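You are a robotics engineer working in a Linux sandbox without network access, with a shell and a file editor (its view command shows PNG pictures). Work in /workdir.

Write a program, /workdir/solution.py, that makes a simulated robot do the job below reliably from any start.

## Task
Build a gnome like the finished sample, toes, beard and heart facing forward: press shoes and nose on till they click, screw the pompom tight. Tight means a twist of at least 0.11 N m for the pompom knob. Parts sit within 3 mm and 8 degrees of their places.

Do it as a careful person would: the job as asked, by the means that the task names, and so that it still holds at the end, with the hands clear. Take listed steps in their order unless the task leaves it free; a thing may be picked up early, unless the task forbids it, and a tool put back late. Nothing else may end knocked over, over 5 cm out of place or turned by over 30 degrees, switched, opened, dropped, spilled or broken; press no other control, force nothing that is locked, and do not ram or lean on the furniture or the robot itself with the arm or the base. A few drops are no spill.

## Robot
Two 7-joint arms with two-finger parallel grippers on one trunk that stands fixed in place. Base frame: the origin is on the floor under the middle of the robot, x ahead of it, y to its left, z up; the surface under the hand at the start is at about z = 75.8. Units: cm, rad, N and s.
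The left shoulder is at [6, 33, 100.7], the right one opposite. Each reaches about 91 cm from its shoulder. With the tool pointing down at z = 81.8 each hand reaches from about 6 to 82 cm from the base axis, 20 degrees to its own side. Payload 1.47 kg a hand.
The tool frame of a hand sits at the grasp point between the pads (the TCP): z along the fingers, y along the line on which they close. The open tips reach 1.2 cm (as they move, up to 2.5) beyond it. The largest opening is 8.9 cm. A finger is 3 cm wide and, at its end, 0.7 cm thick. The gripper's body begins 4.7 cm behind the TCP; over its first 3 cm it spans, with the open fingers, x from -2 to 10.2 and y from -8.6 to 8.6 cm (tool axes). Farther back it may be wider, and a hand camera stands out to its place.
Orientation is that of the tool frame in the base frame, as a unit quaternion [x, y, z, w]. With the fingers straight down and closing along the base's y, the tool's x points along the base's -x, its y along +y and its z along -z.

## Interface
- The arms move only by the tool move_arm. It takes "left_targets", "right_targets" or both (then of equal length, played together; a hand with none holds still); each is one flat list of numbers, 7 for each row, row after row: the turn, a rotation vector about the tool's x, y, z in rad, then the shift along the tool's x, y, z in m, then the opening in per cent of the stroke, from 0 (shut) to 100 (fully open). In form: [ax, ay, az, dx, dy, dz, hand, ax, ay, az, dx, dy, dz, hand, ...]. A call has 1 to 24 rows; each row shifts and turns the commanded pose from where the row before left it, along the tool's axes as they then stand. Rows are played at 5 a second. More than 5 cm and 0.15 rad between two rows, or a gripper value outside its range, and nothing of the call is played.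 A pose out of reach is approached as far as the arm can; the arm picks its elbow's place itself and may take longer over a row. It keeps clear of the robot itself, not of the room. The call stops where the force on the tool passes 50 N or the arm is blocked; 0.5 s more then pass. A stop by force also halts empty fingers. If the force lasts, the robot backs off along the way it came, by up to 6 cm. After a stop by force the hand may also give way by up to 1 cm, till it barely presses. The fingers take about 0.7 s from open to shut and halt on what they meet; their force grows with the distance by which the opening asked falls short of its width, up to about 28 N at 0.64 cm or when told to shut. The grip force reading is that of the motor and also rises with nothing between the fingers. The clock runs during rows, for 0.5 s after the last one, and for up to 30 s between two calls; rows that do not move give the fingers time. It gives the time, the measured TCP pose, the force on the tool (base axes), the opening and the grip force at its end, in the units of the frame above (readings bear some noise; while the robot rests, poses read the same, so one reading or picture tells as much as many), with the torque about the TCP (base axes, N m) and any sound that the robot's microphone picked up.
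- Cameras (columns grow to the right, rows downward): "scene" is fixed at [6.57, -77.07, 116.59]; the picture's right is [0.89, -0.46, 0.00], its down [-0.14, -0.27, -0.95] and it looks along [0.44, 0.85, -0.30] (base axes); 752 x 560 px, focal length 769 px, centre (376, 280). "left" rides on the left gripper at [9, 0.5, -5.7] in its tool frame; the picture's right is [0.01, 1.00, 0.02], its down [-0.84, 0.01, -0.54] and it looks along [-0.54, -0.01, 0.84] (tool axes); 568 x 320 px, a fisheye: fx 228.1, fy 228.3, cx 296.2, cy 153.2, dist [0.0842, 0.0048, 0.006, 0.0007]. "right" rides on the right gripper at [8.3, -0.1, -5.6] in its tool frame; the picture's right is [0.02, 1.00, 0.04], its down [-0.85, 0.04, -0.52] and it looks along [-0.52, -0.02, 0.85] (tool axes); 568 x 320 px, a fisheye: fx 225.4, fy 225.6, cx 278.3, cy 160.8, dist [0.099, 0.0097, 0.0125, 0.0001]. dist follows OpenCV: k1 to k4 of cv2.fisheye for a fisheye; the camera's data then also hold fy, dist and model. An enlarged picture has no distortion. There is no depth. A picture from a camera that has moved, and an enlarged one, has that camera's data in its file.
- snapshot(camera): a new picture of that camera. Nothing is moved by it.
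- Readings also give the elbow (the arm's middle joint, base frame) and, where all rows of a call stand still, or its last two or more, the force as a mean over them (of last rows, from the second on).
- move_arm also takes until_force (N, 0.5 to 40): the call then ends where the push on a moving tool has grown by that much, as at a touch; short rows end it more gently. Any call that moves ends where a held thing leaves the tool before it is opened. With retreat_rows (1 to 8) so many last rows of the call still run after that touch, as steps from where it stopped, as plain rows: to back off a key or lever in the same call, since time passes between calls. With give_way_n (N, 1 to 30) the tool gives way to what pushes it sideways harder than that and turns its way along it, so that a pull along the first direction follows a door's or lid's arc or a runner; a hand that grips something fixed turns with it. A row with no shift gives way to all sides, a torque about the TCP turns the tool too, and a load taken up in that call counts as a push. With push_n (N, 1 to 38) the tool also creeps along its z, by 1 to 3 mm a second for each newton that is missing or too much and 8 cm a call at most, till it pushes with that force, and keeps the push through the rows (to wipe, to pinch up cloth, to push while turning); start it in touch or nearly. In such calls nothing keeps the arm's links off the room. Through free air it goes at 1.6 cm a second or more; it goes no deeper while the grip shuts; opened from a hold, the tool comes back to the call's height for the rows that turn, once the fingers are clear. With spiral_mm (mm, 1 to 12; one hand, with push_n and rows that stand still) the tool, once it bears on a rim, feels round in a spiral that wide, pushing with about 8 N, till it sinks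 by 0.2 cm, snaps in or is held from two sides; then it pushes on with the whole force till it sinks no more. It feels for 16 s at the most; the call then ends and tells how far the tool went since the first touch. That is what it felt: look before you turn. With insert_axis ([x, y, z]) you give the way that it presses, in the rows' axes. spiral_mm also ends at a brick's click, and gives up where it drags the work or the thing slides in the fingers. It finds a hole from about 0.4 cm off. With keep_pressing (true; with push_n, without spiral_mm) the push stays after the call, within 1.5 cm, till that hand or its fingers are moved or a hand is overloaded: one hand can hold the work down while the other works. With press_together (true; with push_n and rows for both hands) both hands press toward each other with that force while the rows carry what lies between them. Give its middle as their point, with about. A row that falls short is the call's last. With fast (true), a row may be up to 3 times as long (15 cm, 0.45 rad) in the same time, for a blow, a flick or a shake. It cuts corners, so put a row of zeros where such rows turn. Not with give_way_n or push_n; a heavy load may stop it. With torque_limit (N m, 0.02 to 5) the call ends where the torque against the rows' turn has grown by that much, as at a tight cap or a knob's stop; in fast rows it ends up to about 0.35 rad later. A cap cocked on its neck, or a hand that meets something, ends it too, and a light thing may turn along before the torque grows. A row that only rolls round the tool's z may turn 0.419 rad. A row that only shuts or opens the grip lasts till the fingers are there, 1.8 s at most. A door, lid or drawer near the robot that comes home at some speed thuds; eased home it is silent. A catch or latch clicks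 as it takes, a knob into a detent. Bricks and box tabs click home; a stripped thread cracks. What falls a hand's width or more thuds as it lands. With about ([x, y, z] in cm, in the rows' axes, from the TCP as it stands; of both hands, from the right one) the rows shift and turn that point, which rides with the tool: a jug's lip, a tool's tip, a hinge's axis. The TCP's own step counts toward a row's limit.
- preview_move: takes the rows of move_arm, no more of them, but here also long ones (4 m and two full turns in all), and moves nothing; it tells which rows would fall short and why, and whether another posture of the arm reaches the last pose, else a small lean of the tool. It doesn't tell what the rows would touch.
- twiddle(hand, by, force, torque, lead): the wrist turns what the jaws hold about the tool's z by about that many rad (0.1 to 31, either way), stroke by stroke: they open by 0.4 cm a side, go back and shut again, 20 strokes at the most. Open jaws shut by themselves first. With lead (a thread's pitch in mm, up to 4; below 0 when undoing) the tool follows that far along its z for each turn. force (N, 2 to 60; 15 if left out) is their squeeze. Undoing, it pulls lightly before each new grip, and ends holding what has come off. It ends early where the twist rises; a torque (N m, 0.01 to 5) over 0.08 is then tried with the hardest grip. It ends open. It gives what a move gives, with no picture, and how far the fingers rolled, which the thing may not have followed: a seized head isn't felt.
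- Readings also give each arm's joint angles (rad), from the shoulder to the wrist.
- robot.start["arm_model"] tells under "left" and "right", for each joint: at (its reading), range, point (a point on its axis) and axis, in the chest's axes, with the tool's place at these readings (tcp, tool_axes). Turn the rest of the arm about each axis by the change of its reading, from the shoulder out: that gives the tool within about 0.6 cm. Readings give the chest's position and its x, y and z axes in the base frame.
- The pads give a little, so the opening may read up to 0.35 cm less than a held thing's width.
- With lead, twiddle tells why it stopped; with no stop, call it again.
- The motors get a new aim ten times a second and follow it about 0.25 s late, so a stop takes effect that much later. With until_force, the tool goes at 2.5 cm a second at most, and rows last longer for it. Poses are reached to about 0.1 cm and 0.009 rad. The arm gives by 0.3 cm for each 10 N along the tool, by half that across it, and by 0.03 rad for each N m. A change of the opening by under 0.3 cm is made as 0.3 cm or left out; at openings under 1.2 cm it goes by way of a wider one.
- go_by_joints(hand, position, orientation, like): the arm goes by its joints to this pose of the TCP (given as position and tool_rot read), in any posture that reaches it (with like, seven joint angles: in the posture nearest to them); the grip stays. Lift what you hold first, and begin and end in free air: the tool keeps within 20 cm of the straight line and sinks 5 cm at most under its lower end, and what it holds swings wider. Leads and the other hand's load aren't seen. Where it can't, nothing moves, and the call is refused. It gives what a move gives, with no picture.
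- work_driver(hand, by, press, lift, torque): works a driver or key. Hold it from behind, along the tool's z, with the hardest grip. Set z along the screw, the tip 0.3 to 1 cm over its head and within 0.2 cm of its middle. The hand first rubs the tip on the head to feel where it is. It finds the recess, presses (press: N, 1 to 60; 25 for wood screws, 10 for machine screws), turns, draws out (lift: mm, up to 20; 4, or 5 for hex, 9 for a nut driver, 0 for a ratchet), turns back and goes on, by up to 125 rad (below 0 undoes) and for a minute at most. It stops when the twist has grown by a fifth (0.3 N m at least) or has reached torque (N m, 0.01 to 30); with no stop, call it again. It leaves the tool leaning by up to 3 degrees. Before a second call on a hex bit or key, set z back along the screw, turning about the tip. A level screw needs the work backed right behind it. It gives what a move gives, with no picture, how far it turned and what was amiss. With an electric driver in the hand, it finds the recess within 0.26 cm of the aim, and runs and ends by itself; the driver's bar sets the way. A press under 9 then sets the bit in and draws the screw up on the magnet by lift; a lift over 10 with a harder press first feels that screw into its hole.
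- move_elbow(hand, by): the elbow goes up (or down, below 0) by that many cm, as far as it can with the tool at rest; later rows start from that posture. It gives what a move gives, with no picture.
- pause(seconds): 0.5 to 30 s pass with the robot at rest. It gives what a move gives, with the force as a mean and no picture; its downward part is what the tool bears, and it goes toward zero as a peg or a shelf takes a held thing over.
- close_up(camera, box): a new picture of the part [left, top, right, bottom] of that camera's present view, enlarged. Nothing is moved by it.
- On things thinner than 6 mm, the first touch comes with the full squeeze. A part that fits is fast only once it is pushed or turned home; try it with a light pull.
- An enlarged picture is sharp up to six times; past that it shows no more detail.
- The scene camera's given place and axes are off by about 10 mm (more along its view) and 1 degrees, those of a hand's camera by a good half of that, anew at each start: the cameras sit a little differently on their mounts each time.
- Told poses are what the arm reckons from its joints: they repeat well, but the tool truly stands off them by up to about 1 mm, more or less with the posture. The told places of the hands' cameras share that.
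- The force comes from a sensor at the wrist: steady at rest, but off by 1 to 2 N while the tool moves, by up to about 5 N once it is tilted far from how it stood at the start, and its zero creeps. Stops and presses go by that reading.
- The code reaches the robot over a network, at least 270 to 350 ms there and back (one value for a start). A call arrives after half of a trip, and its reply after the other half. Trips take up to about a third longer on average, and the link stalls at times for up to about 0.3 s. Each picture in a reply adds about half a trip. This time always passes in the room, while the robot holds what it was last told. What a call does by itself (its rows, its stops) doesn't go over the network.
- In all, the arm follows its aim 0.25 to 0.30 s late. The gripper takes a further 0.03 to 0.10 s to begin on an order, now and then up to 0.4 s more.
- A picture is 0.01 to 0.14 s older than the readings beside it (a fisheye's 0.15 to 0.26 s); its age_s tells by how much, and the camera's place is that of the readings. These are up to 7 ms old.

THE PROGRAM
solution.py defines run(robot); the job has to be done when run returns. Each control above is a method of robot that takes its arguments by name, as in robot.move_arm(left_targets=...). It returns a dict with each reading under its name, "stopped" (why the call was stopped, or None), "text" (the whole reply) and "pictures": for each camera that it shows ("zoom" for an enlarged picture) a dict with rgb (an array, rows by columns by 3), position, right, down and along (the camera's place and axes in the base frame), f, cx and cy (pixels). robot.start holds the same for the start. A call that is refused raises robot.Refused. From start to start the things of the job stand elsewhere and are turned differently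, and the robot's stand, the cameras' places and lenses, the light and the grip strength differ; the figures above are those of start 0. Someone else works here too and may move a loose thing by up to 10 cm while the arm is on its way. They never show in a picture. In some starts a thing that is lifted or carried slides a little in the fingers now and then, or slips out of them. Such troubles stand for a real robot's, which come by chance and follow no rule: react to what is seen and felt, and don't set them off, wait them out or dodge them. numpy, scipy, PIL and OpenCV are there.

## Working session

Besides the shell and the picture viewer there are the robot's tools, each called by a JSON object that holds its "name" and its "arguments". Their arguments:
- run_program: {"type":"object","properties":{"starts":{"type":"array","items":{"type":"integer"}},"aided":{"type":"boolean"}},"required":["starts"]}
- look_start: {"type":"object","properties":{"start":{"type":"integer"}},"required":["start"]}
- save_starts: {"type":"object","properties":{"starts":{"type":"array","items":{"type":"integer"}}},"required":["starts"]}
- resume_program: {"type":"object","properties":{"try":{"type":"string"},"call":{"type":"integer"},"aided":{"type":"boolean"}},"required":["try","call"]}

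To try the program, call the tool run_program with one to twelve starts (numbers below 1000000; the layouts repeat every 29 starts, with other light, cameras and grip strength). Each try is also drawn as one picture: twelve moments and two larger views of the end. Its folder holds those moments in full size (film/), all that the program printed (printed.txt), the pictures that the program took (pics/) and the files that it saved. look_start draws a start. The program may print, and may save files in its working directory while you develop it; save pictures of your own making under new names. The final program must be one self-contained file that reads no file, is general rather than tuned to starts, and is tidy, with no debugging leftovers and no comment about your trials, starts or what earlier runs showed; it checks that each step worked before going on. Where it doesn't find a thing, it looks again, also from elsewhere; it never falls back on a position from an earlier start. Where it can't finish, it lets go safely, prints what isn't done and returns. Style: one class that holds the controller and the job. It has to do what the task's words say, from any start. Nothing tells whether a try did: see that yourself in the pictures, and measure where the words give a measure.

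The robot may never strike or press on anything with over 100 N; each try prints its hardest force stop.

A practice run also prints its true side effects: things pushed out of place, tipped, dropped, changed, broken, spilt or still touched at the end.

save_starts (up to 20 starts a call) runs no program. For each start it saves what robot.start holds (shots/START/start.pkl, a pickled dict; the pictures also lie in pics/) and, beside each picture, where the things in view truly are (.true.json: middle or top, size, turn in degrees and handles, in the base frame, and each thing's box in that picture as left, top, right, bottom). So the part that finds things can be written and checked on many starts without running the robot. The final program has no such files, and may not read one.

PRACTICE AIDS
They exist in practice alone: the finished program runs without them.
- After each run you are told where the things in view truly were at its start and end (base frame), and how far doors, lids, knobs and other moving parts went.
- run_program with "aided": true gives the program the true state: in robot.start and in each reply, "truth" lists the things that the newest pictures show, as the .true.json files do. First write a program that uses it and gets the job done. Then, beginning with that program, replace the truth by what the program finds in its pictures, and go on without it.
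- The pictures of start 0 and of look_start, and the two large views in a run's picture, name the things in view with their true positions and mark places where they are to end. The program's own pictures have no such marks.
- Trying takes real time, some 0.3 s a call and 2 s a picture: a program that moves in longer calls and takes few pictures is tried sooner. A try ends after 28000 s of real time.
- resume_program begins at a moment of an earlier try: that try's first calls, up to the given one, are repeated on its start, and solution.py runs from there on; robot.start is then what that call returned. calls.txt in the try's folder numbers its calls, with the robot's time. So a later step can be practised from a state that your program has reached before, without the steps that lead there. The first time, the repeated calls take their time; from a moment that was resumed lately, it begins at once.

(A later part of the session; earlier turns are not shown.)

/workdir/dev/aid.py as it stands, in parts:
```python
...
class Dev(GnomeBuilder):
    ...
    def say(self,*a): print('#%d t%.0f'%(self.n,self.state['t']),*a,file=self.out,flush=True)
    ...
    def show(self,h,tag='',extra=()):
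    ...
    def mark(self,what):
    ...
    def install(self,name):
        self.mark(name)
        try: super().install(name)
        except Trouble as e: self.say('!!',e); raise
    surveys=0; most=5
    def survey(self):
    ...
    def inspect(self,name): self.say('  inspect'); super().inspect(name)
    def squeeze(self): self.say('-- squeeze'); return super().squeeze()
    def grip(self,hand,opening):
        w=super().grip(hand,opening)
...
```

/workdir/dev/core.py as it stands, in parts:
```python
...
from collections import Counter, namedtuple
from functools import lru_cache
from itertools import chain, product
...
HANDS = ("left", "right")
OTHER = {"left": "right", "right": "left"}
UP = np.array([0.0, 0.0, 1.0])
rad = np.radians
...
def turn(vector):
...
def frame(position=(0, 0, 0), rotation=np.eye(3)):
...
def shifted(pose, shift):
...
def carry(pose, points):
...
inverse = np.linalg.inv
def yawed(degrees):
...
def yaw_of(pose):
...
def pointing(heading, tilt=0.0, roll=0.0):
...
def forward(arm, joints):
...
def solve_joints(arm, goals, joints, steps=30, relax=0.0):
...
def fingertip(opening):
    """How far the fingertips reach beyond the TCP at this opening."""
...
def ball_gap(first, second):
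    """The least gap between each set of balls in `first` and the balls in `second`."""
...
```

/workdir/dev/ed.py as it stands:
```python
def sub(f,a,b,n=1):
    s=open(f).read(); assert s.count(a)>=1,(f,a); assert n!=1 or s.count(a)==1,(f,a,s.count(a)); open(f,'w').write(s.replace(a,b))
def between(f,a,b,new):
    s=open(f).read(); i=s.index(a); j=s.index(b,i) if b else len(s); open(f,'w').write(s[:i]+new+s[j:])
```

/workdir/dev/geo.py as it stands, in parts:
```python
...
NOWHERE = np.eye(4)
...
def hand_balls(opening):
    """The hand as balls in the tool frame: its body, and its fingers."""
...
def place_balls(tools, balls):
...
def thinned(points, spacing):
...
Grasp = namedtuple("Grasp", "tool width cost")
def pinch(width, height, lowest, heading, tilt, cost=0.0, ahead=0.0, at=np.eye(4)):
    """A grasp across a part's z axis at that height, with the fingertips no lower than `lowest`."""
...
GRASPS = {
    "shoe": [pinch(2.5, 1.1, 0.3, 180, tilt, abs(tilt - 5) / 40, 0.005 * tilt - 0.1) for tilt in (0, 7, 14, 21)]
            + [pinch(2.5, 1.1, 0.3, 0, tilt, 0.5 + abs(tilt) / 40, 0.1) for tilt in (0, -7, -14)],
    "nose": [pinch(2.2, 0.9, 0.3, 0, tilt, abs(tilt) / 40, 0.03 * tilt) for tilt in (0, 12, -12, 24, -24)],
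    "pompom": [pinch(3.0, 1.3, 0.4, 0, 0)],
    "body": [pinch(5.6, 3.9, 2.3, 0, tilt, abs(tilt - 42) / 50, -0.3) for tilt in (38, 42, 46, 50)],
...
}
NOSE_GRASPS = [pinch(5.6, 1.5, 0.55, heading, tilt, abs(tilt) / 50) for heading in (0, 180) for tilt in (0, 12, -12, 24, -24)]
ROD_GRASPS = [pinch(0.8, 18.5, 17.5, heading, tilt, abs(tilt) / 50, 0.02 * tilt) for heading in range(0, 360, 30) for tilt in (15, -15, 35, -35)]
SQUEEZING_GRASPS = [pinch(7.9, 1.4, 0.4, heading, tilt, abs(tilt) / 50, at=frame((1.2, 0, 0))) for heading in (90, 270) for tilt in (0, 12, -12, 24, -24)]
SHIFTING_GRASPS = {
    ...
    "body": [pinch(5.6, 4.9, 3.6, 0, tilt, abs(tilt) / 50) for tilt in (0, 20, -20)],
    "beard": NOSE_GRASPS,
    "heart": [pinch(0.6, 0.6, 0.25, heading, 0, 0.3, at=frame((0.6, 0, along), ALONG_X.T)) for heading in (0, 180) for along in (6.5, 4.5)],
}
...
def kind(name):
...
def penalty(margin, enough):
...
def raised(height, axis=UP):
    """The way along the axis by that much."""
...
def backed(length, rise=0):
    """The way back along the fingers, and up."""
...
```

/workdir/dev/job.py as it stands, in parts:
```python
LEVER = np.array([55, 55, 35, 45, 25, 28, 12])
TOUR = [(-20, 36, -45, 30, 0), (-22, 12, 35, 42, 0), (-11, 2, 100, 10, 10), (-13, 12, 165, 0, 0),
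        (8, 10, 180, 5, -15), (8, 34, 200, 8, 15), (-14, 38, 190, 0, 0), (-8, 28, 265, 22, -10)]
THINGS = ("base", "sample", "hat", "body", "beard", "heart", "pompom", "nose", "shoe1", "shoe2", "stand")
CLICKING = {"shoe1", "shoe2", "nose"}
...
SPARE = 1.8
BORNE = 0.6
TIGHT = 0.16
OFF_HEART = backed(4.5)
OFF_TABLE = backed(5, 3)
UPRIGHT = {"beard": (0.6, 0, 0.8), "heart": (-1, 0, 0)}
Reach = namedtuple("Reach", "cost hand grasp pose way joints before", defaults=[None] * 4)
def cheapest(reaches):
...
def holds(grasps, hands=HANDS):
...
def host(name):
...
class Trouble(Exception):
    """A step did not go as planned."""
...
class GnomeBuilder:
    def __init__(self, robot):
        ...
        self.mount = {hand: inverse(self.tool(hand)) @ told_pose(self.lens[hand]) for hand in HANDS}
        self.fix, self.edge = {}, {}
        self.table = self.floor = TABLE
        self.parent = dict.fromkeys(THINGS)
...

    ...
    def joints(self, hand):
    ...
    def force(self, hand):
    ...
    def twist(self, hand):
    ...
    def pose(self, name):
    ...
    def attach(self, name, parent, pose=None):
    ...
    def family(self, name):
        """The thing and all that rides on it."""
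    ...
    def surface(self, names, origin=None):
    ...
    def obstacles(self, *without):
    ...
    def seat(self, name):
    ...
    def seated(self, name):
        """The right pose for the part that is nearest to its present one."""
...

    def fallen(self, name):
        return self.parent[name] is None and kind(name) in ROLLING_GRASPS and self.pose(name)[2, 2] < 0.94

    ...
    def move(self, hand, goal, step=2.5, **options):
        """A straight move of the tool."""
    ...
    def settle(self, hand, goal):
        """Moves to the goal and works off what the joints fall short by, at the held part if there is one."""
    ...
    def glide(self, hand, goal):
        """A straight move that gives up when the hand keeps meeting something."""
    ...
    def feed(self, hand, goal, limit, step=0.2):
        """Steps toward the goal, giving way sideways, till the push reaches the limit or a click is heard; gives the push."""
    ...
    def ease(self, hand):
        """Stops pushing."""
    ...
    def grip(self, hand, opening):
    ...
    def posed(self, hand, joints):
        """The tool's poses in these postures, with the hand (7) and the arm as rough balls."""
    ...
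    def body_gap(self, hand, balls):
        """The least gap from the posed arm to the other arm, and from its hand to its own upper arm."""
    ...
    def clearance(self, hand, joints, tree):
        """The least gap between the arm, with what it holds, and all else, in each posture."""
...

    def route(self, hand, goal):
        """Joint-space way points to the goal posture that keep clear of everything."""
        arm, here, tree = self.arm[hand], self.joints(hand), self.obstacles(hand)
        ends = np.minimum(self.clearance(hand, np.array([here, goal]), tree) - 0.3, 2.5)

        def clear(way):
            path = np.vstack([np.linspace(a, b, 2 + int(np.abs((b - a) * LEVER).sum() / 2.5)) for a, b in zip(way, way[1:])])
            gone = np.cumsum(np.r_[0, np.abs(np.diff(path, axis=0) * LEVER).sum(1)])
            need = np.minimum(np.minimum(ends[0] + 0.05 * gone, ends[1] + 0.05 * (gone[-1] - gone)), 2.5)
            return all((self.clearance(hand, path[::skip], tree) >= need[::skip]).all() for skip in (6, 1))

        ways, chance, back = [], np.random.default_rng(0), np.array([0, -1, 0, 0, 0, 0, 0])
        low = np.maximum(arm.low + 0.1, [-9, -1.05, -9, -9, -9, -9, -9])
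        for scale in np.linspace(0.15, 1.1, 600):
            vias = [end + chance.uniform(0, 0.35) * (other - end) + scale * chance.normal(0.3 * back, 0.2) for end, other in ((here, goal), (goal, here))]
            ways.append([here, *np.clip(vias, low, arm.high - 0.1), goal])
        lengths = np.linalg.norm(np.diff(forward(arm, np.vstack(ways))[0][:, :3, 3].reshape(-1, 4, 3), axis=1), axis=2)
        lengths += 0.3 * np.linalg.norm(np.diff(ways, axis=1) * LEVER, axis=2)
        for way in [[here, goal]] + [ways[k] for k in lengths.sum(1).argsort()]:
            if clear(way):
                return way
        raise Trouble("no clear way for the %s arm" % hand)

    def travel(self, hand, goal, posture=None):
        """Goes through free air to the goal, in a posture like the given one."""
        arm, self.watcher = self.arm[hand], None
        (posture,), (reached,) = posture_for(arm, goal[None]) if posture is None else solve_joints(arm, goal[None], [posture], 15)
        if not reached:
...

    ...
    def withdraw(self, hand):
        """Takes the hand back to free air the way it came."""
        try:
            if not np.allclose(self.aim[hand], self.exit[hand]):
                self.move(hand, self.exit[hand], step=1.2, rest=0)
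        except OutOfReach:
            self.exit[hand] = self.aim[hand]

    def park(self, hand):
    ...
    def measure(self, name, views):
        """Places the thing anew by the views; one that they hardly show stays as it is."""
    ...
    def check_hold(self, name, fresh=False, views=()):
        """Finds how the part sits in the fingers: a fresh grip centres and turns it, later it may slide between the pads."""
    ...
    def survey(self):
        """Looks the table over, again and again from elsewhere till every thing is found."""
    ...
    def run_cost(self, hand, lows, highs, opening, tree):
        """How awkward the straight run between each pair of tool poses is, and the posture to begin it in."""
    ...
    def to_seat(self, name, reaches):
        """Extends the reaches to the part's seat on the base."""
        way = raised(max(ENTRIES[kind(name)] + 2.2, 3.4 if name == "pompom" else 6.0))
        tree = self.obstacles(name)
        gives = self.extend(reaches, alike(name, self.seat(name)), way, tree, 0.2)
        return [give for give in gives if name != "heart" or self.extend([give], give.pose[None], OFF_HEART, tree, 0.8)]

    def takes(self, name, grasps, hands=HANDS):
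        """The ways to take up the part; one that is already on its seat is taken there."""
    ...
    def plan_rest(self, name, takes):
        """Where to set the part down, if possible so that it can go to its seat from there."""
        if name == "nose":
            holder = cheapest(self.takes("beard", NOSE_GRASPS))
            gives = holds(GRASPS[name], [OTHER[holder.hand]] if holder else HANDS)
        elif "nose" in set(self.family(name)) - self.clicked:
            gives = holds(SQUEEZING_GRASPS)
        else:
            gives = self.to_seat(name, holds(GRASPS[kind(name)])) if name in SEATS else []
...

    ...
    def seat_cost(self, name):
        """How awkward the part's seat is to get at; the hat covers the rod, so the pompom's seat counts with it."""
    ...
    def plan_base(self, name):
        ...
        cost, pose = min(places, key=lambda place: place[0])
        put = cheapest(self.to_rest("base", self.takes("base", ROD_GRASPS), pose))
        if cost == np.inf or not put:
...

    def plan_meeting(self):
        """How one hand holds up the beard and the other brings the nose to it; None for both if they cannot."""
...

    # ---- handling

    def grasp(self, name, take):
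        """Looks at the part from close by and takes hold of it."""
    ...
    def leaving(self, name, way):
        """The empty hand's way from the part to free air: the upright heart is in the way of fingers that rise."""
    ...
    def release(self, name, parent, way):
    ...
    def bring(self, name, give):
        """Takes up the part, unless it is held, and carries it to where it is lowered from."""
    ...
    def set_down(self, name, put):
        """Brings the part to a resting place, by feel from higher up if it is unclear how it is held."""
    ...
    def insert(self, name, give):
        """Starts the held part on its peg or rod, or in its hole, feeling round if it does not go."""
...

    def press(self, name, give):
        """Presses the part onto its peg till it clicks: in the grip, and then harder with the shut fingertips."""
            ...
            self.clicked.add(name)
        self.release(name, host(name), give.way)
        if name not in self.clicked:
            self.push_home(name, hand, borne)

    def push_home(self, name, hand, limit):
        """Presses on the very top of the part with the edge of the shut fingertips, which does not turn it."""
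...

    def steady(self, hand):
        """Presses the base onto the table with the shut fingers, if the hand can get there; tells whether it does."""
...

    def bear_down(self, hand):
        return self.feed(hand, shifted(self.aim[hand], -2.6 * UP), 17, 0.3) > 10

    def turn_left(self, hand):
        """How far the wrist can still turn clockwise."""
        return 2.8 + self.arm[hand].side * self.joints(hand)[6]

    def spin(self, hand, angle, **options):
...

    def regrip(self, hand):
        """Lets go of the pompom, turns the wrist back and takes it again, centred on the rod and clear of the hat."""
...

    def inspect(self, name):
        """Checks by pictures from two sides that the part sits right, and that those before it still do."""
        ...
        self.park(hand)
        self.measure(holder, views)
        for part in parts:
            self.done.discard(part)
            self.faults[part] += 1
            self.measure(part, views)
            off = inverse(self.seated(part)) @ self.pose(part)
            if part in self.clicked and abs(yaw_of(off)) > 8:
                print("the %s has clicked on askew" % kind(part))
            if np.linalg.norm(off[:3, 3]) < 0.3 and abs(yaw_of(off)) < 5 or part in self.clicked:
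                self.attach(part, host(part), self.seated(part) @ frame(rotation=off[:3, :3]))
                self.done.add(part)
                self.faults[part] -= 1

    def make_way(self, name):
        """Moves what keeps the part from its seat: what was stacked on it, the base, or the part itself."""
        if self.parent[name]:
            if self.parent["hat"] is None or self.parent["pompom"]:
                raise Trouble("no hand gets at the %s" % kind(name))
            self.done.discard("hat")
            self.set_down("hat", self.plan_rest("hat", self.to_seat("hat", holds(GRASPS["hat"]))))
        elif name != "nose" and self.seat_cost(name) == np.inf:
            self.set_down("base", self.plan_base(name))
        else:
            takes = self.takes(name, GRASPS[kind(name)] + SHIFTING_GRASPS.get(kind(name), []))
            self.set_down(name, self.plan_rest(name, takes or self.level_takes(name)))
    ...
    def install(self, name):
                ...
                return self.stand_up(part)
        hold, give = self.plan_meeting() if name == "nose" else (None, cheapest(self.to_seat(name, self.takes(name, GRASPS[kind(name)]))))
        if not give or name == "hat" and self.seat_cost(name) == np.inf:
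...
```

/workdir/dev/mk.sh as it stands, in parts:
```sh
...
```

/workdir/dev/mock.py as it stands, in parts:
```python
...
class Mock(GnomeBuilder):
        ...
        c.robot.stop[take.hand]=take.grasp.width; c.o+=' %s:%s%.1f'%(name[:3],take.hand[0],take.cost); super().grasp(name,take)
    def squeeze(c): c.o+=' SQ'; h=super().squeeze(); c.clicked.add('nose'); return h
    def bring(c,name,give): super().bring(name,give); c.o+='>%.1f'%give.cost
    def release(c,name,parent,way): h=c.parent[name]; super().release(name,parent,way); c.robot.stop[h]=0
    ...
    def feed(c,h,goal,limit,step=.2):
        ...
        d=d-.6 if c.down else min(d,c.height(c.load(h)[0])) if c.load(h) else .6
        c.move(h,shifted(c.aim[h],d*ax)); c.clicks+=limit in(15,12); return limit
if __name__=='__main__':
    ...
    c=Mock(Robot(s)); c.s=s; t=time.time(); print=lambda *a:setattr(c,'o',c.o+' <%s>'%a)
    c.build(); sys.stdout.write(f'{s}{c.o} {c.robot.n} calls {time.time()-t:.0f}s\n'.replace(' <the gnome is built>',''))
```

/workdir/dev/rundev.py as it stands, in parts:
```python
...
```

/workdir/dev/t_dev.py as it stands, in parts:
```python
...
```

```bash
cd /workdir/dev; export OMP_NUM_THREADS=1
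cat > /tmp/a.py <<'E'
exec(open('ld.py').read())
d=load(26,340)
c,d=revive(26,340,len(d['marks'])-1)
c.state=d['log'][-1][3]; P=d['fits'][-1]['poses']
c.attach('base',None,P['base']); c.attach('heart','base',c.seat('heart'))
for n,k,a,r in d['log']:
    if 646<=n<=654 or n in (661,687,690): print(n,k[:4],np.array(r['right_joint angles']),r['right_elbow'])
h='right'; tree=c.obstacles(h); here=c.joints(h); goal=np.array([-0.43, -0.7 , 0,  2.2 ,  0.  ,  1.64,  1.14])
path=np.linspace(here,goal,25); tools,balls=c.posed(h,path)
print(c.clearance(h,path,tree)); print(c.body_gap(h,balls)); print(tools[::3,:3,3])
E
python /tmp/a.py
```

```text
647 move [ 1.13  0.33 -0.03  2.02 -0.76  0.96  2.08] [12.29, -20.09, 126.78]
650 go_b [ 0.71  0.    0.27  2.23 -0.74  0.54  1.13] [8.88, -28.6, 130.0]
651 go_b [ 0.17 -0.32  0.7   2.43 -0.7   0.13  0.17] [0.1, -30.6, 129.8]
652 go_b [-0.31 -0.65  1.06  2.64 -0.69 -0.29 -0.77] [-7.4, -23.89, 125.6]
653 go_b [-0.8  -0.97  1.41  2.84 -0.69 -0.71 -1.71] [-6.78, -12.49, 118.0]
661 move [-0.88 -1.07  1.6   2.84 -0.54 -0.79 -1.67] [-6.32, -9.71, 114.52]
687 move [-0.95 -1.17  1.73  2.83 -0.42 -0.89 -1.66] [-5.7, -7.8, 111.3]
690 move [-1.22 -0.28  2.34  2.95  0.62 -0.83 -2.95] [5.49, -20.89, 127.89]
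[ 2.19  0.14 -0.25 -0.4  -0.74 -0.67 -0.81  0.43  1.36 -0.63  0.58  3.18  6.53  9.    9.    9.    9.    9.    9.    9.    9.    9.    9.    9.    9.  ]
[18.29 19.33 20.35 21.35 22.32 23.24 24.13 24.96 25.49 25.85 26.11 26.26 26.31 26.26 26.12 25.89 25.57 25.17 24.71 23.42 21.77 20.17 18.66 17.05 15.31]
[[ 36.88  -5.67  86.17]
 [ 41.75  -8.86  84.3 ]
 [ 45.83 -12.93  84.74]
 [ 48.68 -17.69  87.38]
 [ 49.75 -22.99  91.82]
 [ 48.55 -28.61  97.38]
 [ 44.77 -34.28 103.17]
 [ 38.44 -39.57 108.28]
 [ 29.98 -44.01 111.98]]
```

```bash
cd /workdir/dev; export OMP_NUM_THREADS=1; cat > e5.py <<'E'
from ed import *
J='job.py'
between(J,'    def route(self, hand, goal):','    def travel(','''    def route(self, hand, goal):
        """Joint-space way points to the goal posture that keep clear of everything."""
        arm, here, tree = self.arm[hand], self.joints(hand), self.obstacles(hand)
        ends = np.array([here, goal])
        gaps = self.clearance(hand, ends, tree) - 0.3

        def clear(way, margin):
            path = np.vstack([np.linspace(a, b, 2 + int(np.abs((b - a) * LEVER).sum() / margin)) for a, b in zip(way, way[1:])])
            gone = np.cumsum(np.r_[0, np.abs(np.diff(path, axis=0) * LEVER).sum(1)]) * margin / 50
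            need = np.minimum(np.minimum(gaps[0] + gone, gaps[1] + gone[-1] - gone), margin)
            return all((self.clearance(hand, path[::skip], tree) >= need[::skip]).all() for skip in (12, 4, 1))

        lifted = solve_joints(arm, backed(6, 10)(forward(arm, ends)[0]), ends, 8)[0]
        low = np.maximum(arm.low + 0.1, [-9, -1.05, -9, -9, -9, -9, -9])
        for near, margin in ((ends, 2.5), (lifted, 2.5), (lifted, 1.2)):
            ways = []
            for scale in np.linspace(0.15, 1.1, 400):
                vias = near + self.chance.uniform(0, 0.35, (2, 1)) * (near[::-1] - near) + scale * self.chance.normal(LEAN_BACK, 0.2, (2, 7))
                ways.append([here, *np.clip(vias, low, arm.high - 0.1), goal])
            lengths = np.linalg.norm(np.diff(forward(arm, np.vstack(ways))[0][:, :3, 3].reshape(-1, 4, 3), axis=1), axis=2)
            lengths += 0.3 * np.linalg.norm(np.diff(ways, axis=1) * LEVER, axis=2)
            for way in [ends] + [ways[k] for k in lengths.sum(1).argsort()]:
                if clear(way, margin):
                    return way
        raise Trouble("no clear way for the %s arm" % hand)

''')
sub(J,'LEVER = np.array([55, 55, 35, 45, 25, 28, 12])\n','LEVER = np.array([55, 55, 35, 45, 25, 28, 12])\nLEAN_BACK = np.array([0, -0.3, 0, 0, 0, 0, 0])\n')
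sub(J,'        self.fix, self.edge = {}, {}\n','        self.fix, self.edge, self.chance = {}, {}, np.random.default_rng(0)\n')
E
python e5.py; cat >> /tmp/a.py <<'E'
for k in range(4):
    t=time.time()
    try: w=c.route(h,goal); print(forward(c.arm[h],np.array(w))[0][:,:3,3].round().tolist(),time.time()-t)
    except Trouble as e: print(e,time.time()-t)
E
python /tmp/a.py | tail -4
```

```text
[[37.0, -6.0, 86.0], [30.0, -4.0, 90.0], [44.0, -21.0, 115.0], [30.0, -44.0, 112.0]] 4.896773815155029
[[37.0, -6.0, 86.0], [33.0, -4.0, 101.0], [47.0, -15.0, 114.0], [30.0, -44.0, 112.0]] 5.512880563735962
[[37.0, -6.0, 86.0], [31.0, -4.0, 89.0], [44.0, -23.0, 119.0], [30.0, -44.0, 112.0]] 5.162481784820557
[[37.0, -6.0, 86.0], [33.0, -5.0, 99.0], [50.0, -15.0, 113.0], [30.0, -44.0, 112.0]] 6.0294880867004395
```

```bash
cd /workdir/dev; export OMP_NUM_THREADS=1; sed -n 1,58p core.py; cat > e6.py <<'E'
from ed import *
J='job.py'; G='geo.py'
between(G,'    "shoe": [pinch(2.5, 1.1, 0.3, 180, tilt','    "nose": [pinch(2.2','''    "shoe": [pinch(2.5, 1.1, 0.3, 180 + off, tilt, abs(tilt - 5) / 40, 0.005 * tilt - 0.1) for off in (-7, 7) for tilt in (0, 7, 14, 21)]
            + [pinch(2.5, 1.1, 0.3, off, tilt, 0.5 + abs(tilt) / 40, 0.1) for off in (-7, 7) for tilt in (0, -7, -14)],
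''')
between(G,'NOSE_GRASPS =','ROD_GRASPS','''LAYING_GRASPS = [pinch(5.6, 1.5, 0.55, heading, tilt, abs(tilt) / 100) for heading, tilt in ((0, -28), (0, -44), (180, 0), (180, 14), (180, 28))]
''')
between(G,'SQUEEZING_GRASPS =','SHIFTING_GRASPS','''TURNING_GRASPS = [pinch(2.2, 1.4, 1.4 - drop, 180, tilt, abs(tilt - 55) / 50, ahead, frame((4.0, 0, 0)))
                  for tilt, ahead, drop in ((45, -0.6, 1.6), (60, -0.4, 1.7), (75, 0, 1.5))]
''')
sub(G,'    "beard": NOSE_GRASPS,\n','    "beard": [pinch(5.6, 1.5, 0.55, heading, tilt, abs(tilt) / 50) for heading in (0, 180) for tilt in (0, 12, -12, 24, -24)],\n')
sub(J,'BORNE = 0.6\n','SHOULDER = 1.33\n')
sub(J,'OFF_HEART = backed(4.5)\n','OFF_HEART = backed(4.5)\nOFF_SEAT = backed(7)\n')
sub(J,'UPRIGHT = {','ON_BACK = [frame(rotation=turn([0, -rad(pitch), 0])) @ frame((2.8, 0, -rim)) for pitch, rim in ((65, 0.2), (90, 1.3))]\nUPRIGHT = {')
sub(J,'''        try:
            if not np.allclose(self.aim[hand], self.exit[hand]):
''','''        try:
            if np.linalg.norm((self.aim[hand] - self.tool(hand))[:3, 3]) > 0.5:
                self.ease(hand)
            if not np.allclose(self.aim[hand], self.exit[hand]):
''')
sub(J,'''    def fallen(self, name):''','''    def engaged(self, name):
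        """Whether the part is on its peg or rod, or in its hole."""
        if name not in SEATS:
            return False
        x, y, height = (inverse(self.seat(name)) @ self.pose(name))[:3, 3]
        return np.hypot(x, y) < 0.7 and -1 < height < ENTRIES[kind(name)] - 0.3

    def fallen(self, name):''')
sub(J,'''        way = raised(max(ENTRIES[kind(name)] + 2.2, 3.4 if name == "pompom" else 6.0))
        tree = self.obstacles(name)
''','''        way, tree = raised(max(ENTRIES[kind(name)] + 2.2, 3.4 if name == "pompom" else 6.0)), self.obstacles(name)
        if self.parent[name] == "base" and name in ("body", "beard", "heart"):
            way = self.leaving(name, OFF_SEAT)
''')
between(J,'    def plan_meeting(self):','    # ---- handling','''    def meeting(self, take, fetches, spots, lying):
        """The best place for the beard, taken that way and lying that way, and the other hand's reach to its peg."""
        holder, presser, tree, pairs = take.hand, OTHER[take.hand], self.obstacles("beard", "nose"), []
        first = place_balls(take.grasp.tool[None], np.vstack(hand_balls(take.grasp.width)))
        for fetch, spin in product(fetches, (0, 180)):
            nose = SEATS["nose"] @ frame(rotation=yawed(spin))
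            second = place_balls((nose @ fetch.grasp.tool)[None], np.vstack(hand_balls(fetch.grasp.width)))
            pairs.append((take.cost + fetch.cost + 2 * penalty(ball_gap(first, second)[0] - 0.4, 2) + spin / 900, fetch, nose))
        cost, fetch, nose = min(pairs, key=lambda pair: pair[0], default=(np.inf, None, None))
        if cost == np.inf or (place_balls(lying[None], first[0]) @ [0, 0, 1, -1]).min() < 0.3:
            return Reach(np.inf, holder, take.grasp), None
        places = np.array([frame(spot, yawed(yaw)) @ lying for spot, yaw in product(spots, range(0, 360, 30))])
        held, pressed = places @ take.grasp.tool, nose @ fetch.grasp.tool
        holding, first = self.run_cost(holder, held, raised(5)(held), take.grasp.width, self.obstacles("beard"))
        pressing, second = self.run_cost(presser, places @ pressed, places @ frame((6, 0, 0)) @ pressed, fetch.grasp.width, tree)
        balls = self.posed(holder, solve_joints(self.arm[holder], held, first, 8)[0])[1]
        costs = cost + holding + pressing + penalty(ball_gap(balls[:, 7:], self.posed(presser, second)[1][:, 7:]) - 3, 6)
        costs += penalty(tree.query(places[:, :3, 3])[0] - 4, 4)
        if fetch.joints is not None:
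            swept = np.vstack(self.posed(presser, np.linspace(self.joints(presser), fetch.joints, 7)[3:])[1])
            costs += 2 * penalty(ball_gap(balls, swept) - 5, 6)
        k = costs.argmin()
        return (Reach(costs[k], holder, take.grasp, places[k], raised(5), first[k], take),
                Reach(0, presser, fetch.grasp, places[k] @ nose, raised(6, places[k, :3, 0]), second[k], fetch))

    def plan_meeting(self):
        """How one hand holds the beard with its back on the table and the other brings the nose; None for both if they cannot."""
        spots, plans = self.spots(1), []
        space = self.obstacles("beard").query(spots + 2 * UP)[0]
        spots = thinned(spots[np.argsort(-space)[:1 + (space > 4.2).sum()]], 5)
        for holder, presser in OTHER.items():
            fetches = self.takes("nose", GRASPS["nose"], [presser])
            plans += [self.meeting(take, fetches, spots, lying) for take in self.takes("beard", LAYING_GRASPS, [holder]) for lying in ON_BACK]
        return min([plan for plan in plans if plan[0].cost < np.inf], key=lambda plan: plan[0].cost, default=(None, None))

''')
between(J,'    def press(self, name, give):','    def steady(','''    def lay_back(self, hold):
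        """Holds the beard with its back on the table, which bears the push on the nose."""
        self.bring("beard", hold)
        self.check_hold("beard")
        goal = self.holding("beard", hold.pose)
        self.glide(hold.hand, shifted(goal, 0.7 * UP))
        self.feed(hold.hand, shifted(goal, -0.9 * UP), 2.5)

    def shoulder(self, name):
        """Takes the part on its peg anew where it narrows, so that the fingers do not slide down it."""
        hand = self.parent[name]
        self.ease(hand)
        width, tool = self.width(hand), inverse(self.local[name])
        rise = SHOULDER - carry(tool, (0, 0, fingertip(width))) @ tool[:3, 2] / tool[2, 2]
        self.attach(name, host(name))
        self.grip(hand, width + 0.8)
        self.settle(hand, self.pose(name) @ frame(rise * UP, yawed(90 - (yaw_of(tool) + 90) % 180)) @ tool)
        self.grip(hand, width - 0.45)

    def press(self, name, give):
        """Presses the part onto its peg till it clicks."""
        hand, clicks, axis = give.hand, self.clicks, self.seat(name)[:3, 2]
        self.square(name)
        self.feed(hand, shifted(self.aim[hand], -(self.height(name) + 0.6) * axis), 3)
        self.shoulder(name)
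        if self.clicks == clicks:
            self.feed(hand, shifted(self.aim[hand], -4.5 * axis), 36, 0.3)
        self.ease(hand)
        self.grip(hand, self.width(hand) + 1)
        if self.clicks > clicks:
            self.clicked.add(name)
        self.exit[hand] = give.way(self.aim[hand])

''')
between(J,'    def bear_down(','    def turn_left(','''    def bear_down(self, hand):
        """Sets the steadying fingers down afresh; tells whether they press."""
        self.ease(hand)
        self.move(hand, shifted(self.aim[hand], 0.4 * UP))
        return self.feed(hand, shifted(self.aim[hand], -3.2 * UP), 15, 0.3) > 10

''')
between(J,'    def regrip(','    def inspect(','''    def regrip(self, hand, steadied):
        """Lets go of the pompom, turns the wrist back and takes it again, centred on the rod and clear of the hat."""
        helper = OTHER[hand]
        self.grip(hand, 4.3)
        pushes = [self.force(helper)]
        self.spin(hand, self.turn_left(hand) - 5.5)
        pushes.append(self.force(helper))
        self.settle(hand, frame((self.seat("pompom") @ GRASPS["pompom"][0].tool)[:3, 3], self.aim[hand][:3, :3]))
        pushes.append(self.force(helper))
        if steadied and (np.linalg.norm(np.ptp(pushes, axis=0)) > 2 or pushes[-1][2] < 8):
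            self.bear_down(helper)
        if self.grip(hand, 0) < 2.5:
            raise Trouble("the pompom is not on the rod")

    def screw(self, give):
        """Screws the pompom down stroke by stroke, and tightens it till the wrist feels enough twist at rest."""
        hand, firm = give.hand, 0
        self.attach("pompom", "base")
        try:
            self.grip(hand, 4.3)
            zero, steadied = self.twist(hand), self.steady(OTHER[hand])
            push = 3 if steadied else 8
            for _ in range(14):
                self.regrip(hand, steadied)
                if self.spin(hand, self.turn_left(hand) - 0.9, rest=0, push_n=push, torque_limit=0.08):
                    if steadied:
                        self.bear_down(OTHER[hand])
                    for _ in range(10):
                        self.spin(hand, 0.07, rest=0, **{} if steadied else {"push_n": push})
                        firm += self.twist(hand) - zero >= TIGHT
                        if firm == 2:
                            return
            raise Trouble("the pompom does not get tight")
        finally:
            self.grip(hand, 4.3)
            self.exit[hand] = give.way(self.aim[hand])
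            self.withdraw(hand)

''')
between(J,'''            if part in self.clicked and abs(yaw_of(off)) > 8:''','''                self.attach(part, host(part), self.seated''','''            if part in self.clicked and abs(yaw_of(off)) > 8:
                self.faults[part] = 4
            if part in self.clicked if part in CLICKING else np.linalg.norm(off[:3, 3]) < 0.3 and abs(yaw_of(off)) < 5:
''')
between(J,'    def make_way(','            self.set_down("base", self.plan_base','''    def make_way(self, name):
        """Moves the base or the part to where a hand can bring them together."""
        if self.parent[name]:
            raise Trouble("no hand gets at the %s" % kind(name))
        if name != "nose" and self.seat_cost(name) == np.inf:
''')
between(J,'''        hold, give = self.plan_meeting() if''',None,'''        grasps = TURNING_GRASPS if name == "beard" and self.parent[name] else GRASPS[kind(name)]
        hold, give = self.plan_meeting() if name == "nose" else (None, cheapest(self.to_seat(name, self.takes(name, grasps))))
        if not give or name == "hat" and self.seat_cost(name) == np.inf:
            return self.make_way(name)
        if hold:
            self.lay_back(hold)
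        if self.parent[name]:
            self.grasp(name, give)
        else:
            self.bring(name, give)
            self.insert(name, give)
        if name == "pompom":
            self.screw(give)
        else:
            (self.press if name in CLICKING else self.lower)(name, give)
        self.done.add(name)
        self.clear_hands()
        self.inspect(name)

    def clear_hands(self):
        """Lets go of what the hands hold, on its seat or at a resting place, and parks them."""
        for hand in sorted(HANDS, key=lambda hand: ("beard" in self.load(hand), bool(self.load(hand)))):
            for name in filter(self.engaged, self.load(hand)[:1]):
                self.release(name, host(name), OFF_SEAT)
            self.withdraw(hand)
            for name in self.load(hand)[:1]:
                self.set_down(name, self.plan_rest(name, holds([Grasp(inverse(self.local[name]), round(self.width(hand), 1), 0)], [hand])))
            self.park(hand)

    def give_up(self):
        """Clears the hands; what cannot be taken to a resting place is lowered till it touches."""
        with suppress(Trouble):
            self.clear_hands()
        for hand in HANDS:
            for name in self.load(hand)[:1]:
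                with suppress(Trouble):
                    self.move(hand, shifted(self.aim[hand], (self.table - self.surface([name])[:, 2].min()) * UP), step=1, until_force=5)
                    self.release(name, None, OFF_SEAT)

    def build(self):
        tries, unsure = Counter(), True
        while (name := next((name for name in SEATS if name not in self.done), None)) and tries[name] < 14:
            tries[name] += 1
            try:
                self.surveyed = False
                if unsure:
                    self.clear_hands()
                    if self.parent[name] is None and name in ("nose", "pompom"):
                        self.attach(name, None, NOWHERE)
                    self.survey()
                unsure = True
                self.install(name)
                unsure = False
            except Trouble as trouble:
                tries[name] += 6 * isinstance(trouble, Lost)
                print("%s: %s" % (name, trouble))
        self.give_up()
        left = [name for name in SEATS if name not in self.done or self.faults[name] >= 3]
        print("not done: " + ", ".join(left) if left else "the gnome is built")
''')
sub('core.py','from functools','from contextlib import suppress\nfrom functools')
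E
python e6.py
```

```text
"""Builds the gnome: finds the parts with the hand cameras, fits them one by one and checks each."""
from collections import Counter, namedtuple
from functools import lru_cache
from itertools import chain, product

import cv2
import numpy as np
from scipy import ndimage
from scipy.sparse import coo_matrix
from scipy.sparse.csgraph import connected_components
from scipy.spatial import ConvexHull, cKDTree
from scipy.spatial.transform import Rotation

HANDS = ("left", "right")
OTHER = {"left": "right", "right": "left"}
UP = np.array([0.0, 0.0, 1.0])
rad = np.radians

def unit(v):
    v = np.asarray(v, float)
    return v / np.maximum(np.linalg.norm(v, axis=-1, keepdims=True), 1e-12)

def turn(vector):
    return Rotation.from_rotvec(vector).as_matrix()

def turn_of(matrix):
    return Rotation.from_matrix(matrix).as_rotvec()

def frame(position=(0, 0, 0), rotation=np.eye(3)):
    pose = np.eye(4)
    pose[:3, :3], pose[:3, 3] = rotation, position
    return pose

def shifted(pose, shift):
    return frame(shift) @ pose

def carry(pose, points):
    return np.asarray(points, float) @ pose[:3, :3].T + pose[:3, 3]

inverse = np.linalg.inv

def yawed(degrees):
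    return turn([0, 0, rad(degrees)])

def yaw_of(pose):
    return np.degrees(np.arctan2(pose[1, 0], pose[0, 0]))

def pointing(heading, tilt=0.0, roll=0.0):
    return yawed(heading) @ turn([rad(roll), 0, 0]) @ turn([0, -rad(tilt), 0]) @ np.diag([-1.0, 1.0, -1.0])

def cross(a, b):
    return a[..., [1, 2, 0]] * b[..., [2, 0, 1]] - a[..., [2, 0, 1]] * b[..., [1, 2, 0]]

Arm = namedtuple("Arm", "at low high points axes tool side")

def read_arm(start, hand):
    model, chest = start["arm_model"][hand], np.array(start["chest position"])
    limits = np.array(model["range"])
```

```bash
cd /workdir/dev; export OMP_NUM_THREADS=1; cat > e7.py <<'E'
from ed import *
J='job.py'
sub(J,'''        self.grip(hand, width - 0.45)
''','''        self.grip(hand, width - 0.45)
        self.attach(name, hand)
''')
sub(J,'''        self.ease(hand)
        self.grip(hand, self.width(hand) + 1)
        if self.clicks > clicks:
            self.clicked.add(name)
        self.exit[hand] = give.way(self.aim[hand])
''','''        self.release(name, host(name), give.way)
        if self.clicks > clicks:
            self.clicked.add(name)
            self.done.add(name)
''')
sub(J,'''        self.done.add(name)
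        self.clear_hands()
        self.inspect(name)
''','''        self.clear_hands()
        self.inspect(name)
''')
between(J,'''        self.measure(holder, views)
''','    def make_way(','''        self.measure(holder, views)
        self.done.add(name)
        for part in parts:
            self.judge(part, views)

    def judge(self, name, views):
        """Counts a fault against a part that does not sit right, and has it fitted again unless it has clicked on for good."""
        self.faults[name] += 1
        self.done -= {name} - self.clicked
        self.measure(name, views)
        off, firm = inverse(self.seated(name)) @ self.pose(name), name in self.clicked
        if firm or name not in CLICKING and np.linalg.norm(off[:3, 3]) < 0.3:
            self.attach(name, host(name), self.seated(name) @ frame(rotation=off[:3, :3]))
            if abs(yaw_of(off)) < (8 if firm else 5):
                self.done.add(name)
                self.faults[name] -= 1

''')
sub(J,'''        if name == "pompom":
            self.spin(hand, self.turn_left(hand) - 5.2)
''','')
sub('mock.py',"    def squeeze(c): c.o+=' SQ'; h=super().squeeze(); c.clicked.add('nose'); return h\n","    def lay_back(c,hold): c.down=1; super().lay_back(hold); c.down=0\n")
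sub('mock.py',"limit in(15,12)","limit==36")
sub('aid.py',"    def squeeze(self): self.say('-- squeeze'); return super().squeeze()\n","    def shoulder(self,name): h=self.parent[name]; super().shoulder(name); self.show(h,'  shoulder')\n    def bear_down(self,h): self.say('-- bear'); return super().bear_down(h)\n")
sub('mock.py',"    c.build(); sys","    c.build()\n    if os.environ.get('REDO'): c.o+=' REDO'; c.done-={'beard','heart'}; c.build()\n    sys")
E
python e7.py; (REDO=1 timeout 560 python mock.py $(seq 0 2 16) > /tmp/m0 2>&1 & REDO=1 timeout 560 python mock.py $(seq 1 2 17) > /tmp/m1 2>&1; wait); sort -n /tmp/m0 /tmp/m1 | cut -c1-330
```

```text
                                              ^^^^^^^^^^^
                                              ^^^^^^^^^^^
                        ^^^^^
                        ^^^^^
               ^^^^^^^^^^^^^^^^^^^
               ^^^^^^^^^^^^^^^^^^^
            ~~~~~~~~^^^^^^^
            ~~~~~~~~^^^^^^^
    c.build()
    c.build()
    for hand in sorted(HANDS, key=lambda hand: ("beard" in self.load(hand), bool(self.load(hand)))):
    for hand in sorted(HANDS, key=lambda hand: ("beard" in self.load(hand), bool(self.load(hand)))):
    places = np.array([frame(spot, yawed(yaw)) for spot in self.open_spots(name) for yaw in range(0, 360, 45)])
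    places = np.array([frame(spot, yawed(yaw)) for spot in self.open_spots(name) for yaw in range(0, 360, 45)])
    self.bring("beard", hold)
    self.bring("beard", hold)
    super().__init__(robot)
    super().__init__(robot)
    ~~~~~~~^^
    ~~~~~~~^^
  File "/workdir/dev/mock.py", line 62, in <module>
  File "/workdir/dev/mock.py", line 62, in <module>
  File "/workdir/solution.py", line 1307, in plan_rest
  File "/workdir/solution.py", line 1307, in plan_rest
  File "/workdir/solution.py", line 1635, in make_way
  File "/workdir/solution.py", line 1635, in make_way
  File "/workdir/solution.py", line 1656, in install
  File "/workdir/solution.py", line 1656, in install
  File "/workdir/solution.py", line 1703, in build
  File "/workdir/solution.py", line 1703, in build
0 sho:r0.4>0.9 sho:l0.6>1.3 bod:r0.0>0.1 bea:r0.3>0.8 nos:l0.3>0.0 [>-0.4] bea:l0.0>0.0' hea:l0.3>1.1'' hat:l0.0>1.0 pom:r0.0>0.0 steady REDO bea:r0.2 415 calls 60s
NameError: name 'NOSE_GRASPS' is not defined. Did you mean: 'ROD_GRASPS'?
NameError: name 'NOSE_GRASPS' is not defined. Did you mean: 'ROD_GRASPS'?
Traceback (most recent call last):
Traceback (most recent call last):
1 sho:r1.2>2.3' sho:r0.4>0.9 bod:r0.0>0.1 bea:r0.3>0.8 nos:l0.3>0.0 [>-0.1] bea:l0.0>0.1' hea:l1.1>2.9' hat:r0.0>1.0 pom:l0.0>0.0 steady REDO bea:l0.2 426 calls 45s
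2 sho:l2.7'>3.2 [ sho:l1.1>2.6] sho:r0.8>1.3 bod:r0.0>0.1 bea:l0.3>1.2 nos:r0.3>0.0 [>0.0] bea:l0.0>0.1' hea:r0.3>1.1' hat:r0.5>1.1 pom:r0.0>0.0 steady REDO bea:l1.7' 466 calls 56s
3 sho:r0.4>0.9 sho:r0.5>0.9 bod:r0.0>0.1 bea:r0.3>0.8 nos:l0.0>0.0 [>-0.3] bea:l0.2>0.2' hea:r1.5>2.2' hat:r0.0>1.0 pom:r0.0>0.0 steady REDO bea:l0.2' 414 calls 60s
4 sho:l1.2>2.8' sho:l2.5>3.5 bod:r0.0>0.1 bea:l0.3>1.3 nos:r0.3>0.0 [>0.6] bea:l0.2>0.7' hea:r0.3>1.0' hat:r0.0>1.0 pom:r0.0>0.0 steady REDO <beard: no hand gets at the beard> <beard: no hand gets at the beard> <beard: no hand gets at the beard> <beard: no hand gets at the beard> <beard: no hand gets at the beard> <beard: no han
5 sho:l0.4>0.9 sho:r0.4>0.9 bod:r0.0>0.1 bea:l0.2>0.7 nos:r0.3>0.0 [>-0.2] bea:l0.2>0.2' hea:l0.3>1.6' hat:r0.0>1.0 pom:r0.0>0.0 steady REDO bea:r0.2 426 calls 41s
6 sho:r1.0>2.3' sho:r0.5>1.5 bod:r0.0>0.1 bea:r0.3>0.8 nos:l0.3>0.0 [>0.4] bea:r0.2>0.2' hea:r0.3>1.1' hat:r0.5>1.2 pom:l0.3>0.5 steady REDO <beard: no hand gets at the beard> <beard: no hand gets at the beard> <beard: no hand gets at the beard> <beard: no hand gets at the beard> <beard: no hand gets at the beard> <beard: no han
7 sho:r0.7>1.9' sho:l0.4>0.9 bod:r0.0>0.1 bea:l0.3>1.1 nos:r0.3>0.0 [>-0.1] bea:l0.3>0.3' hea:l0.3>1.5' hat:r0.0>1.0 pom:r0.0>0.0 steady REDO bea:l0.2 415 calls 44s
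8 sho:r2.2>2.6 sho:r0.7>1.1 bod:r0.0>0.1 bea:l0.3>1.1 nos:r0.3>0.0 [>-0.1] bea:l0.1>0.2' hea:l0.4>1.8' hat:r0.5>1.1 pom:r0.5>0.5 steady REDO bea:r0.2 431 calls 29s
9 sho:l0.4'>0.9 sho:l0.4>0.9 bod:r0.0>0.1 bea:r0.7>1.8 nos:l0.3>0.0 [>-0.0] bea:l0.0>0.1' hea:l4.2'>5.4' hat:r0.0>1.0 pom:r0.7>0.7 steady REDO bea:r0.2 424 calls 49s
11 sho:r0.4>0.9' sho:r0.7>2.3'' bod:r0.0>0.1 bea:l0.3>0.9 nos:r0.3>0.0 [>0.1] bea:l0.2>0.2' hea:l0.2>2.0' hat:r0.5>1.1 pom:r0.0>0.2 steady REDO bea:l0.2 441 calls 29s
```

```bash
cd /workdir/dev; export OMP_NUM_THREADS=1; cat > e8.py <<'E'
from ed import *
J='job.py'; G='geo.py'
sub(J,'self.takes("beard", NOSE_GRASPS))','self.takes("beard", LAYING_GRASPS))')
sub(J,'''        elif "nose" in set(self.family(name)) - self.clicked:
            gives = holds(SQUEEZING_GRASPS)
''','')
between(G,'TURNING_GRASPS =','SHIFTING_GRASPS','''TURNING_GRASPS = [Grasp(frame((4.0, 0, 1.4), pointing(180, tilt)) @ frame((0.95 - tilt / 130, 0, 0.45 - fingertip(2.2))), 2.2, abs(tilt - 45) / 60)
                  for tilt in (20, 32, 45, 60)]
''')
sub(J,'''        if self.parent[name]:
            raise Trouble("no hand gets at the %s" % kind(name))
        if name != "nose" and self.seat''','''        if name != "nose" and self.seat''')
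sub(J,'''        if not give or name == "hat"''','''        if not give and self.parent[name]:
            self.faults[name] = 3
            return self.done.add(name)
        if not give or name == "hat"''')
sub('mock.py',"c.done-={'beard','heart'}; c.build()","c.done-={'beard'}; c.build(); c.done-={'heart'}; c.build()")
E
python e8.py; (REDO=1 timeout 575 python mock.py 4 $(seq 10 2 28) > /tmp/m0 2>&1 & REDO=1 timeout 575 python mock.py 6 $(seq 13 2 27) > /tmp/m1 2>&1; wait); cat /tmp/m0 /tmp/m1 | sed -E 's/ (bod|hat|pom):[lr]0\.[0-9]>[01]\.[0-9]//g; s/ steady//' | cut -c1-260
```

```text
4 sho:l1.2>2.8' sho:l2.5>3.5 bea:l0.3>1.3 nos:r0.3>0.0 [>0.6] bea:l0.2>0.7' hea:r0.3>1.0' REDO bea:r3.5 hea:r0.9' 441 calls 44s
10 sho:r1.2>1.7' [ sho:r2.0>3.3] sho:r0.4>1.6 [ nos:r0.5>0.0] bea:l0.3>0.8 nos:r0.3>0.0 [>0.9] bea:r0.2>0.3' [ hea:l0.4>1.6] hea:l0.2>1.8' [ bas:l0.3>0.3] []' [ pom:r0.0>-0.3] REDO bea:r0.0 hea:r1.8'' 586 calls 81s
12 sho:l0.2>1.3' sho:r0.5>1.0' bea:r0.3>0.8 nos:l0.0>0.0 [>-0.3] bea:l0.0>0.1' hea:r0.3>1.1' REDO <not done: beard> hea:r0.9' <not done: beard> 438 calls 48s
14 sho:r0.4>0.8 sho:r0.4>0.9 bea:r0.3>0.8 nos:l0.3>0.0 [>-0.1] bea:l0.0>0.1' hea:r1.5>2.2' REDO bea:l0.0 hea:r0.9' 450 calls 43s
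16 sho:r1.3>1.7 [ sho:l1.4'>2.2] sho:r0.4>0.9 bea:l1.0>1.9 nos:r0.3>0.0 [>0.1] bea:r0.3>0.3' hea:r1.5>2.2' REDO bea:l0.1 hea:r1.0' 480 calls 65s
18 sho:l0.4>0.9 sho:l0.4'>0.9 bea:l0.3>0.8 nos:r0.0>0.0 [>-0.1] bea:l0.0>0.2' hea:r0.4>1.1' pom:r1.6>1.6 REDO bea:l1.0 hea:r0.9' 462 calls 44s
20 sho:r1.6>2.8' sho:l0.4>1.2 bea:r0.5>1.2 nos:l0.0>0.0 [>-0.4] bea:l0.0>0.1' [ hea:l0.7>1.6] hea:l0.3>1.1' REDO bea:r0.0 hea:l0.9' 477 calls 51s
22 sho:r0.4'>0.9 sho:r0.4>1.6 [ nos:l0.0>-0.3] bea:l0.3>0.9 nos:r0.3>0.0 [>-0.3] bea:l0.1>0.2' hea:r0.3>1.5' REDO bea:r0.0 hea:r1.3' 489 calls 39s
24 sho:r1.1>1.6 sho:r0.2>1.4 bea:l0.2>0.8 nos:r0.3>0.0 [>0.2] bea:r0.3>0.3' hea:r0.3>1.1' REDO bea:r0.0 hea:r0.9' 443 calls 43s
26 sho:r0.5>0.9 sho:r1.8>2.3 bea:l0.3>1.0 nos:r0.0>0.0 [>-0.1] bea:r0.0>0.1' hea:l0.2>1.8' REDO bea:l0.0 hea:r1.5' 454 calls 60s
28 sho:l0.5>0.9 sho:r0.4>0.9 bea:r1.1>2.1 nos:l0.6>0.0 [>0.2] bea:l0.2>0.2' hea:l1.4>2.5' REDO bea:l0.0 hea:l1.3' 453 calls 48s
6 sho:r1.0>2.3' sho:r0.5>1.5 bea:r0.3>0.8 nos:l0.3>0.0 [>0.4] bea:r0.2>0.2' hea:r0.3>1.1' REDO bea:l1.1 hea:r0.9' 450 calls 55s
13 [ sho:r0.7>1.4] sho:r0.4>0.9 sho:r0.4>0.9 [ nos:l0.0>-0.2] bea:l0.3>0.8 nos:r0.3>0.0 [>-0.3] bea:l0.1>0.2' [ hea:r0.4>2.1] hea:l0.3>1.5'' REDO bea:r0.0 hea:r1.3' 538 calls 53s
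15 sho:l0.4>0.9 sho:l0.9'>2.1' bea:r0.3>0.8 nos:l0.3>0.0 [>-0.2] bea:l0.2>0.2'' hea:l0.3>1.1' REDO bea:l2.5' hea:l0.9' 461 calls 45s
17 sho:r1.2'>1.6 sho:r1.1>1.5 bea:r0.3>1.0 nos:l0.3>0.0 [>0.3] bea:r0.0>0.1' hea:r0.3>1.5' REDO bea:r0.0 hea:r1.3' 463 calls 51s
19 sho:l0.7>1.9' sho:r0.5>0.9 bea:r0.3>0.8 nos:l0.3>0.0 [>0.3] bea:r0.0>0.1' hea:r1.3>2.0' REDO bea:r0.1 hea:r0.9' 452 calls 65s
21 sho:l0.5>0.9 sho:l1.0>2.6' bea:l0.3>0.8 nos:r0.3>0.0 [>-0.2] bea:l0.0>0.1' hea:r0.5>1.5' REDO bea:r0.2 hea:l1.3' 451 calls 56s
23 sho:r2.6>3.8' sho:l0.7>2.2' bea:l0.6>1.6 nos:r0.6>0.0 [>0.3] bea:l0.0>0.1' hea:r0.3'>1.0' REDO bea:l0.0 hea:r0.9' 440 calls 40s
25 sho:r0.4>0.9 sho:r0.4>0.9 bea:r0.2>0.9 nos:l0.4>0.0' [>0.3] bea:r0.0>0.1' [ hea:r0.4>0.9] hea:r0.3>1.1' REDO bea:r0.0 hea:r0.9' 468 calls 62s
27 sho:l0.6>1.1 sho:r0.4>0.9 bea:r0.3'>0.8 nos:l0.3>0.0' [>0.5] bea:r0.0>0.1' hea:r0.9>1.6' REDO bea:r0.0 hea:r1.0' 462 calls 42s
```

```bash
cd /workdir/dev; export OMP_NUM_THREADS=1; python - <<'E'
from ed import *
sub('job.py','''        grasps = TURNING_GRASPS if name == "beard" and self.parent[name] else GRASPS[kind(name)]
''','''        grasps = GRASPS[kind(name)]
        if name == "beard" and self.parent[name]:
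            grasps = TURNING_GRASPS + ([] if self.parent["hat"] else grasps)
''')
sub('aid.py',"        self.mark(name)\n","        self.mark(name)\n        if name==self.stop: raise SystemError('enough')\n")
sub('aid.py',"surveys=0; most=5","surveys=0; most=5; stop=None")
E
echo "Dev.stop='beard'" > stop.py; ./mk.sh aid.py stop.py rundev.py; python t_dev.py | tail -3
```

```text
the gnome is built
```

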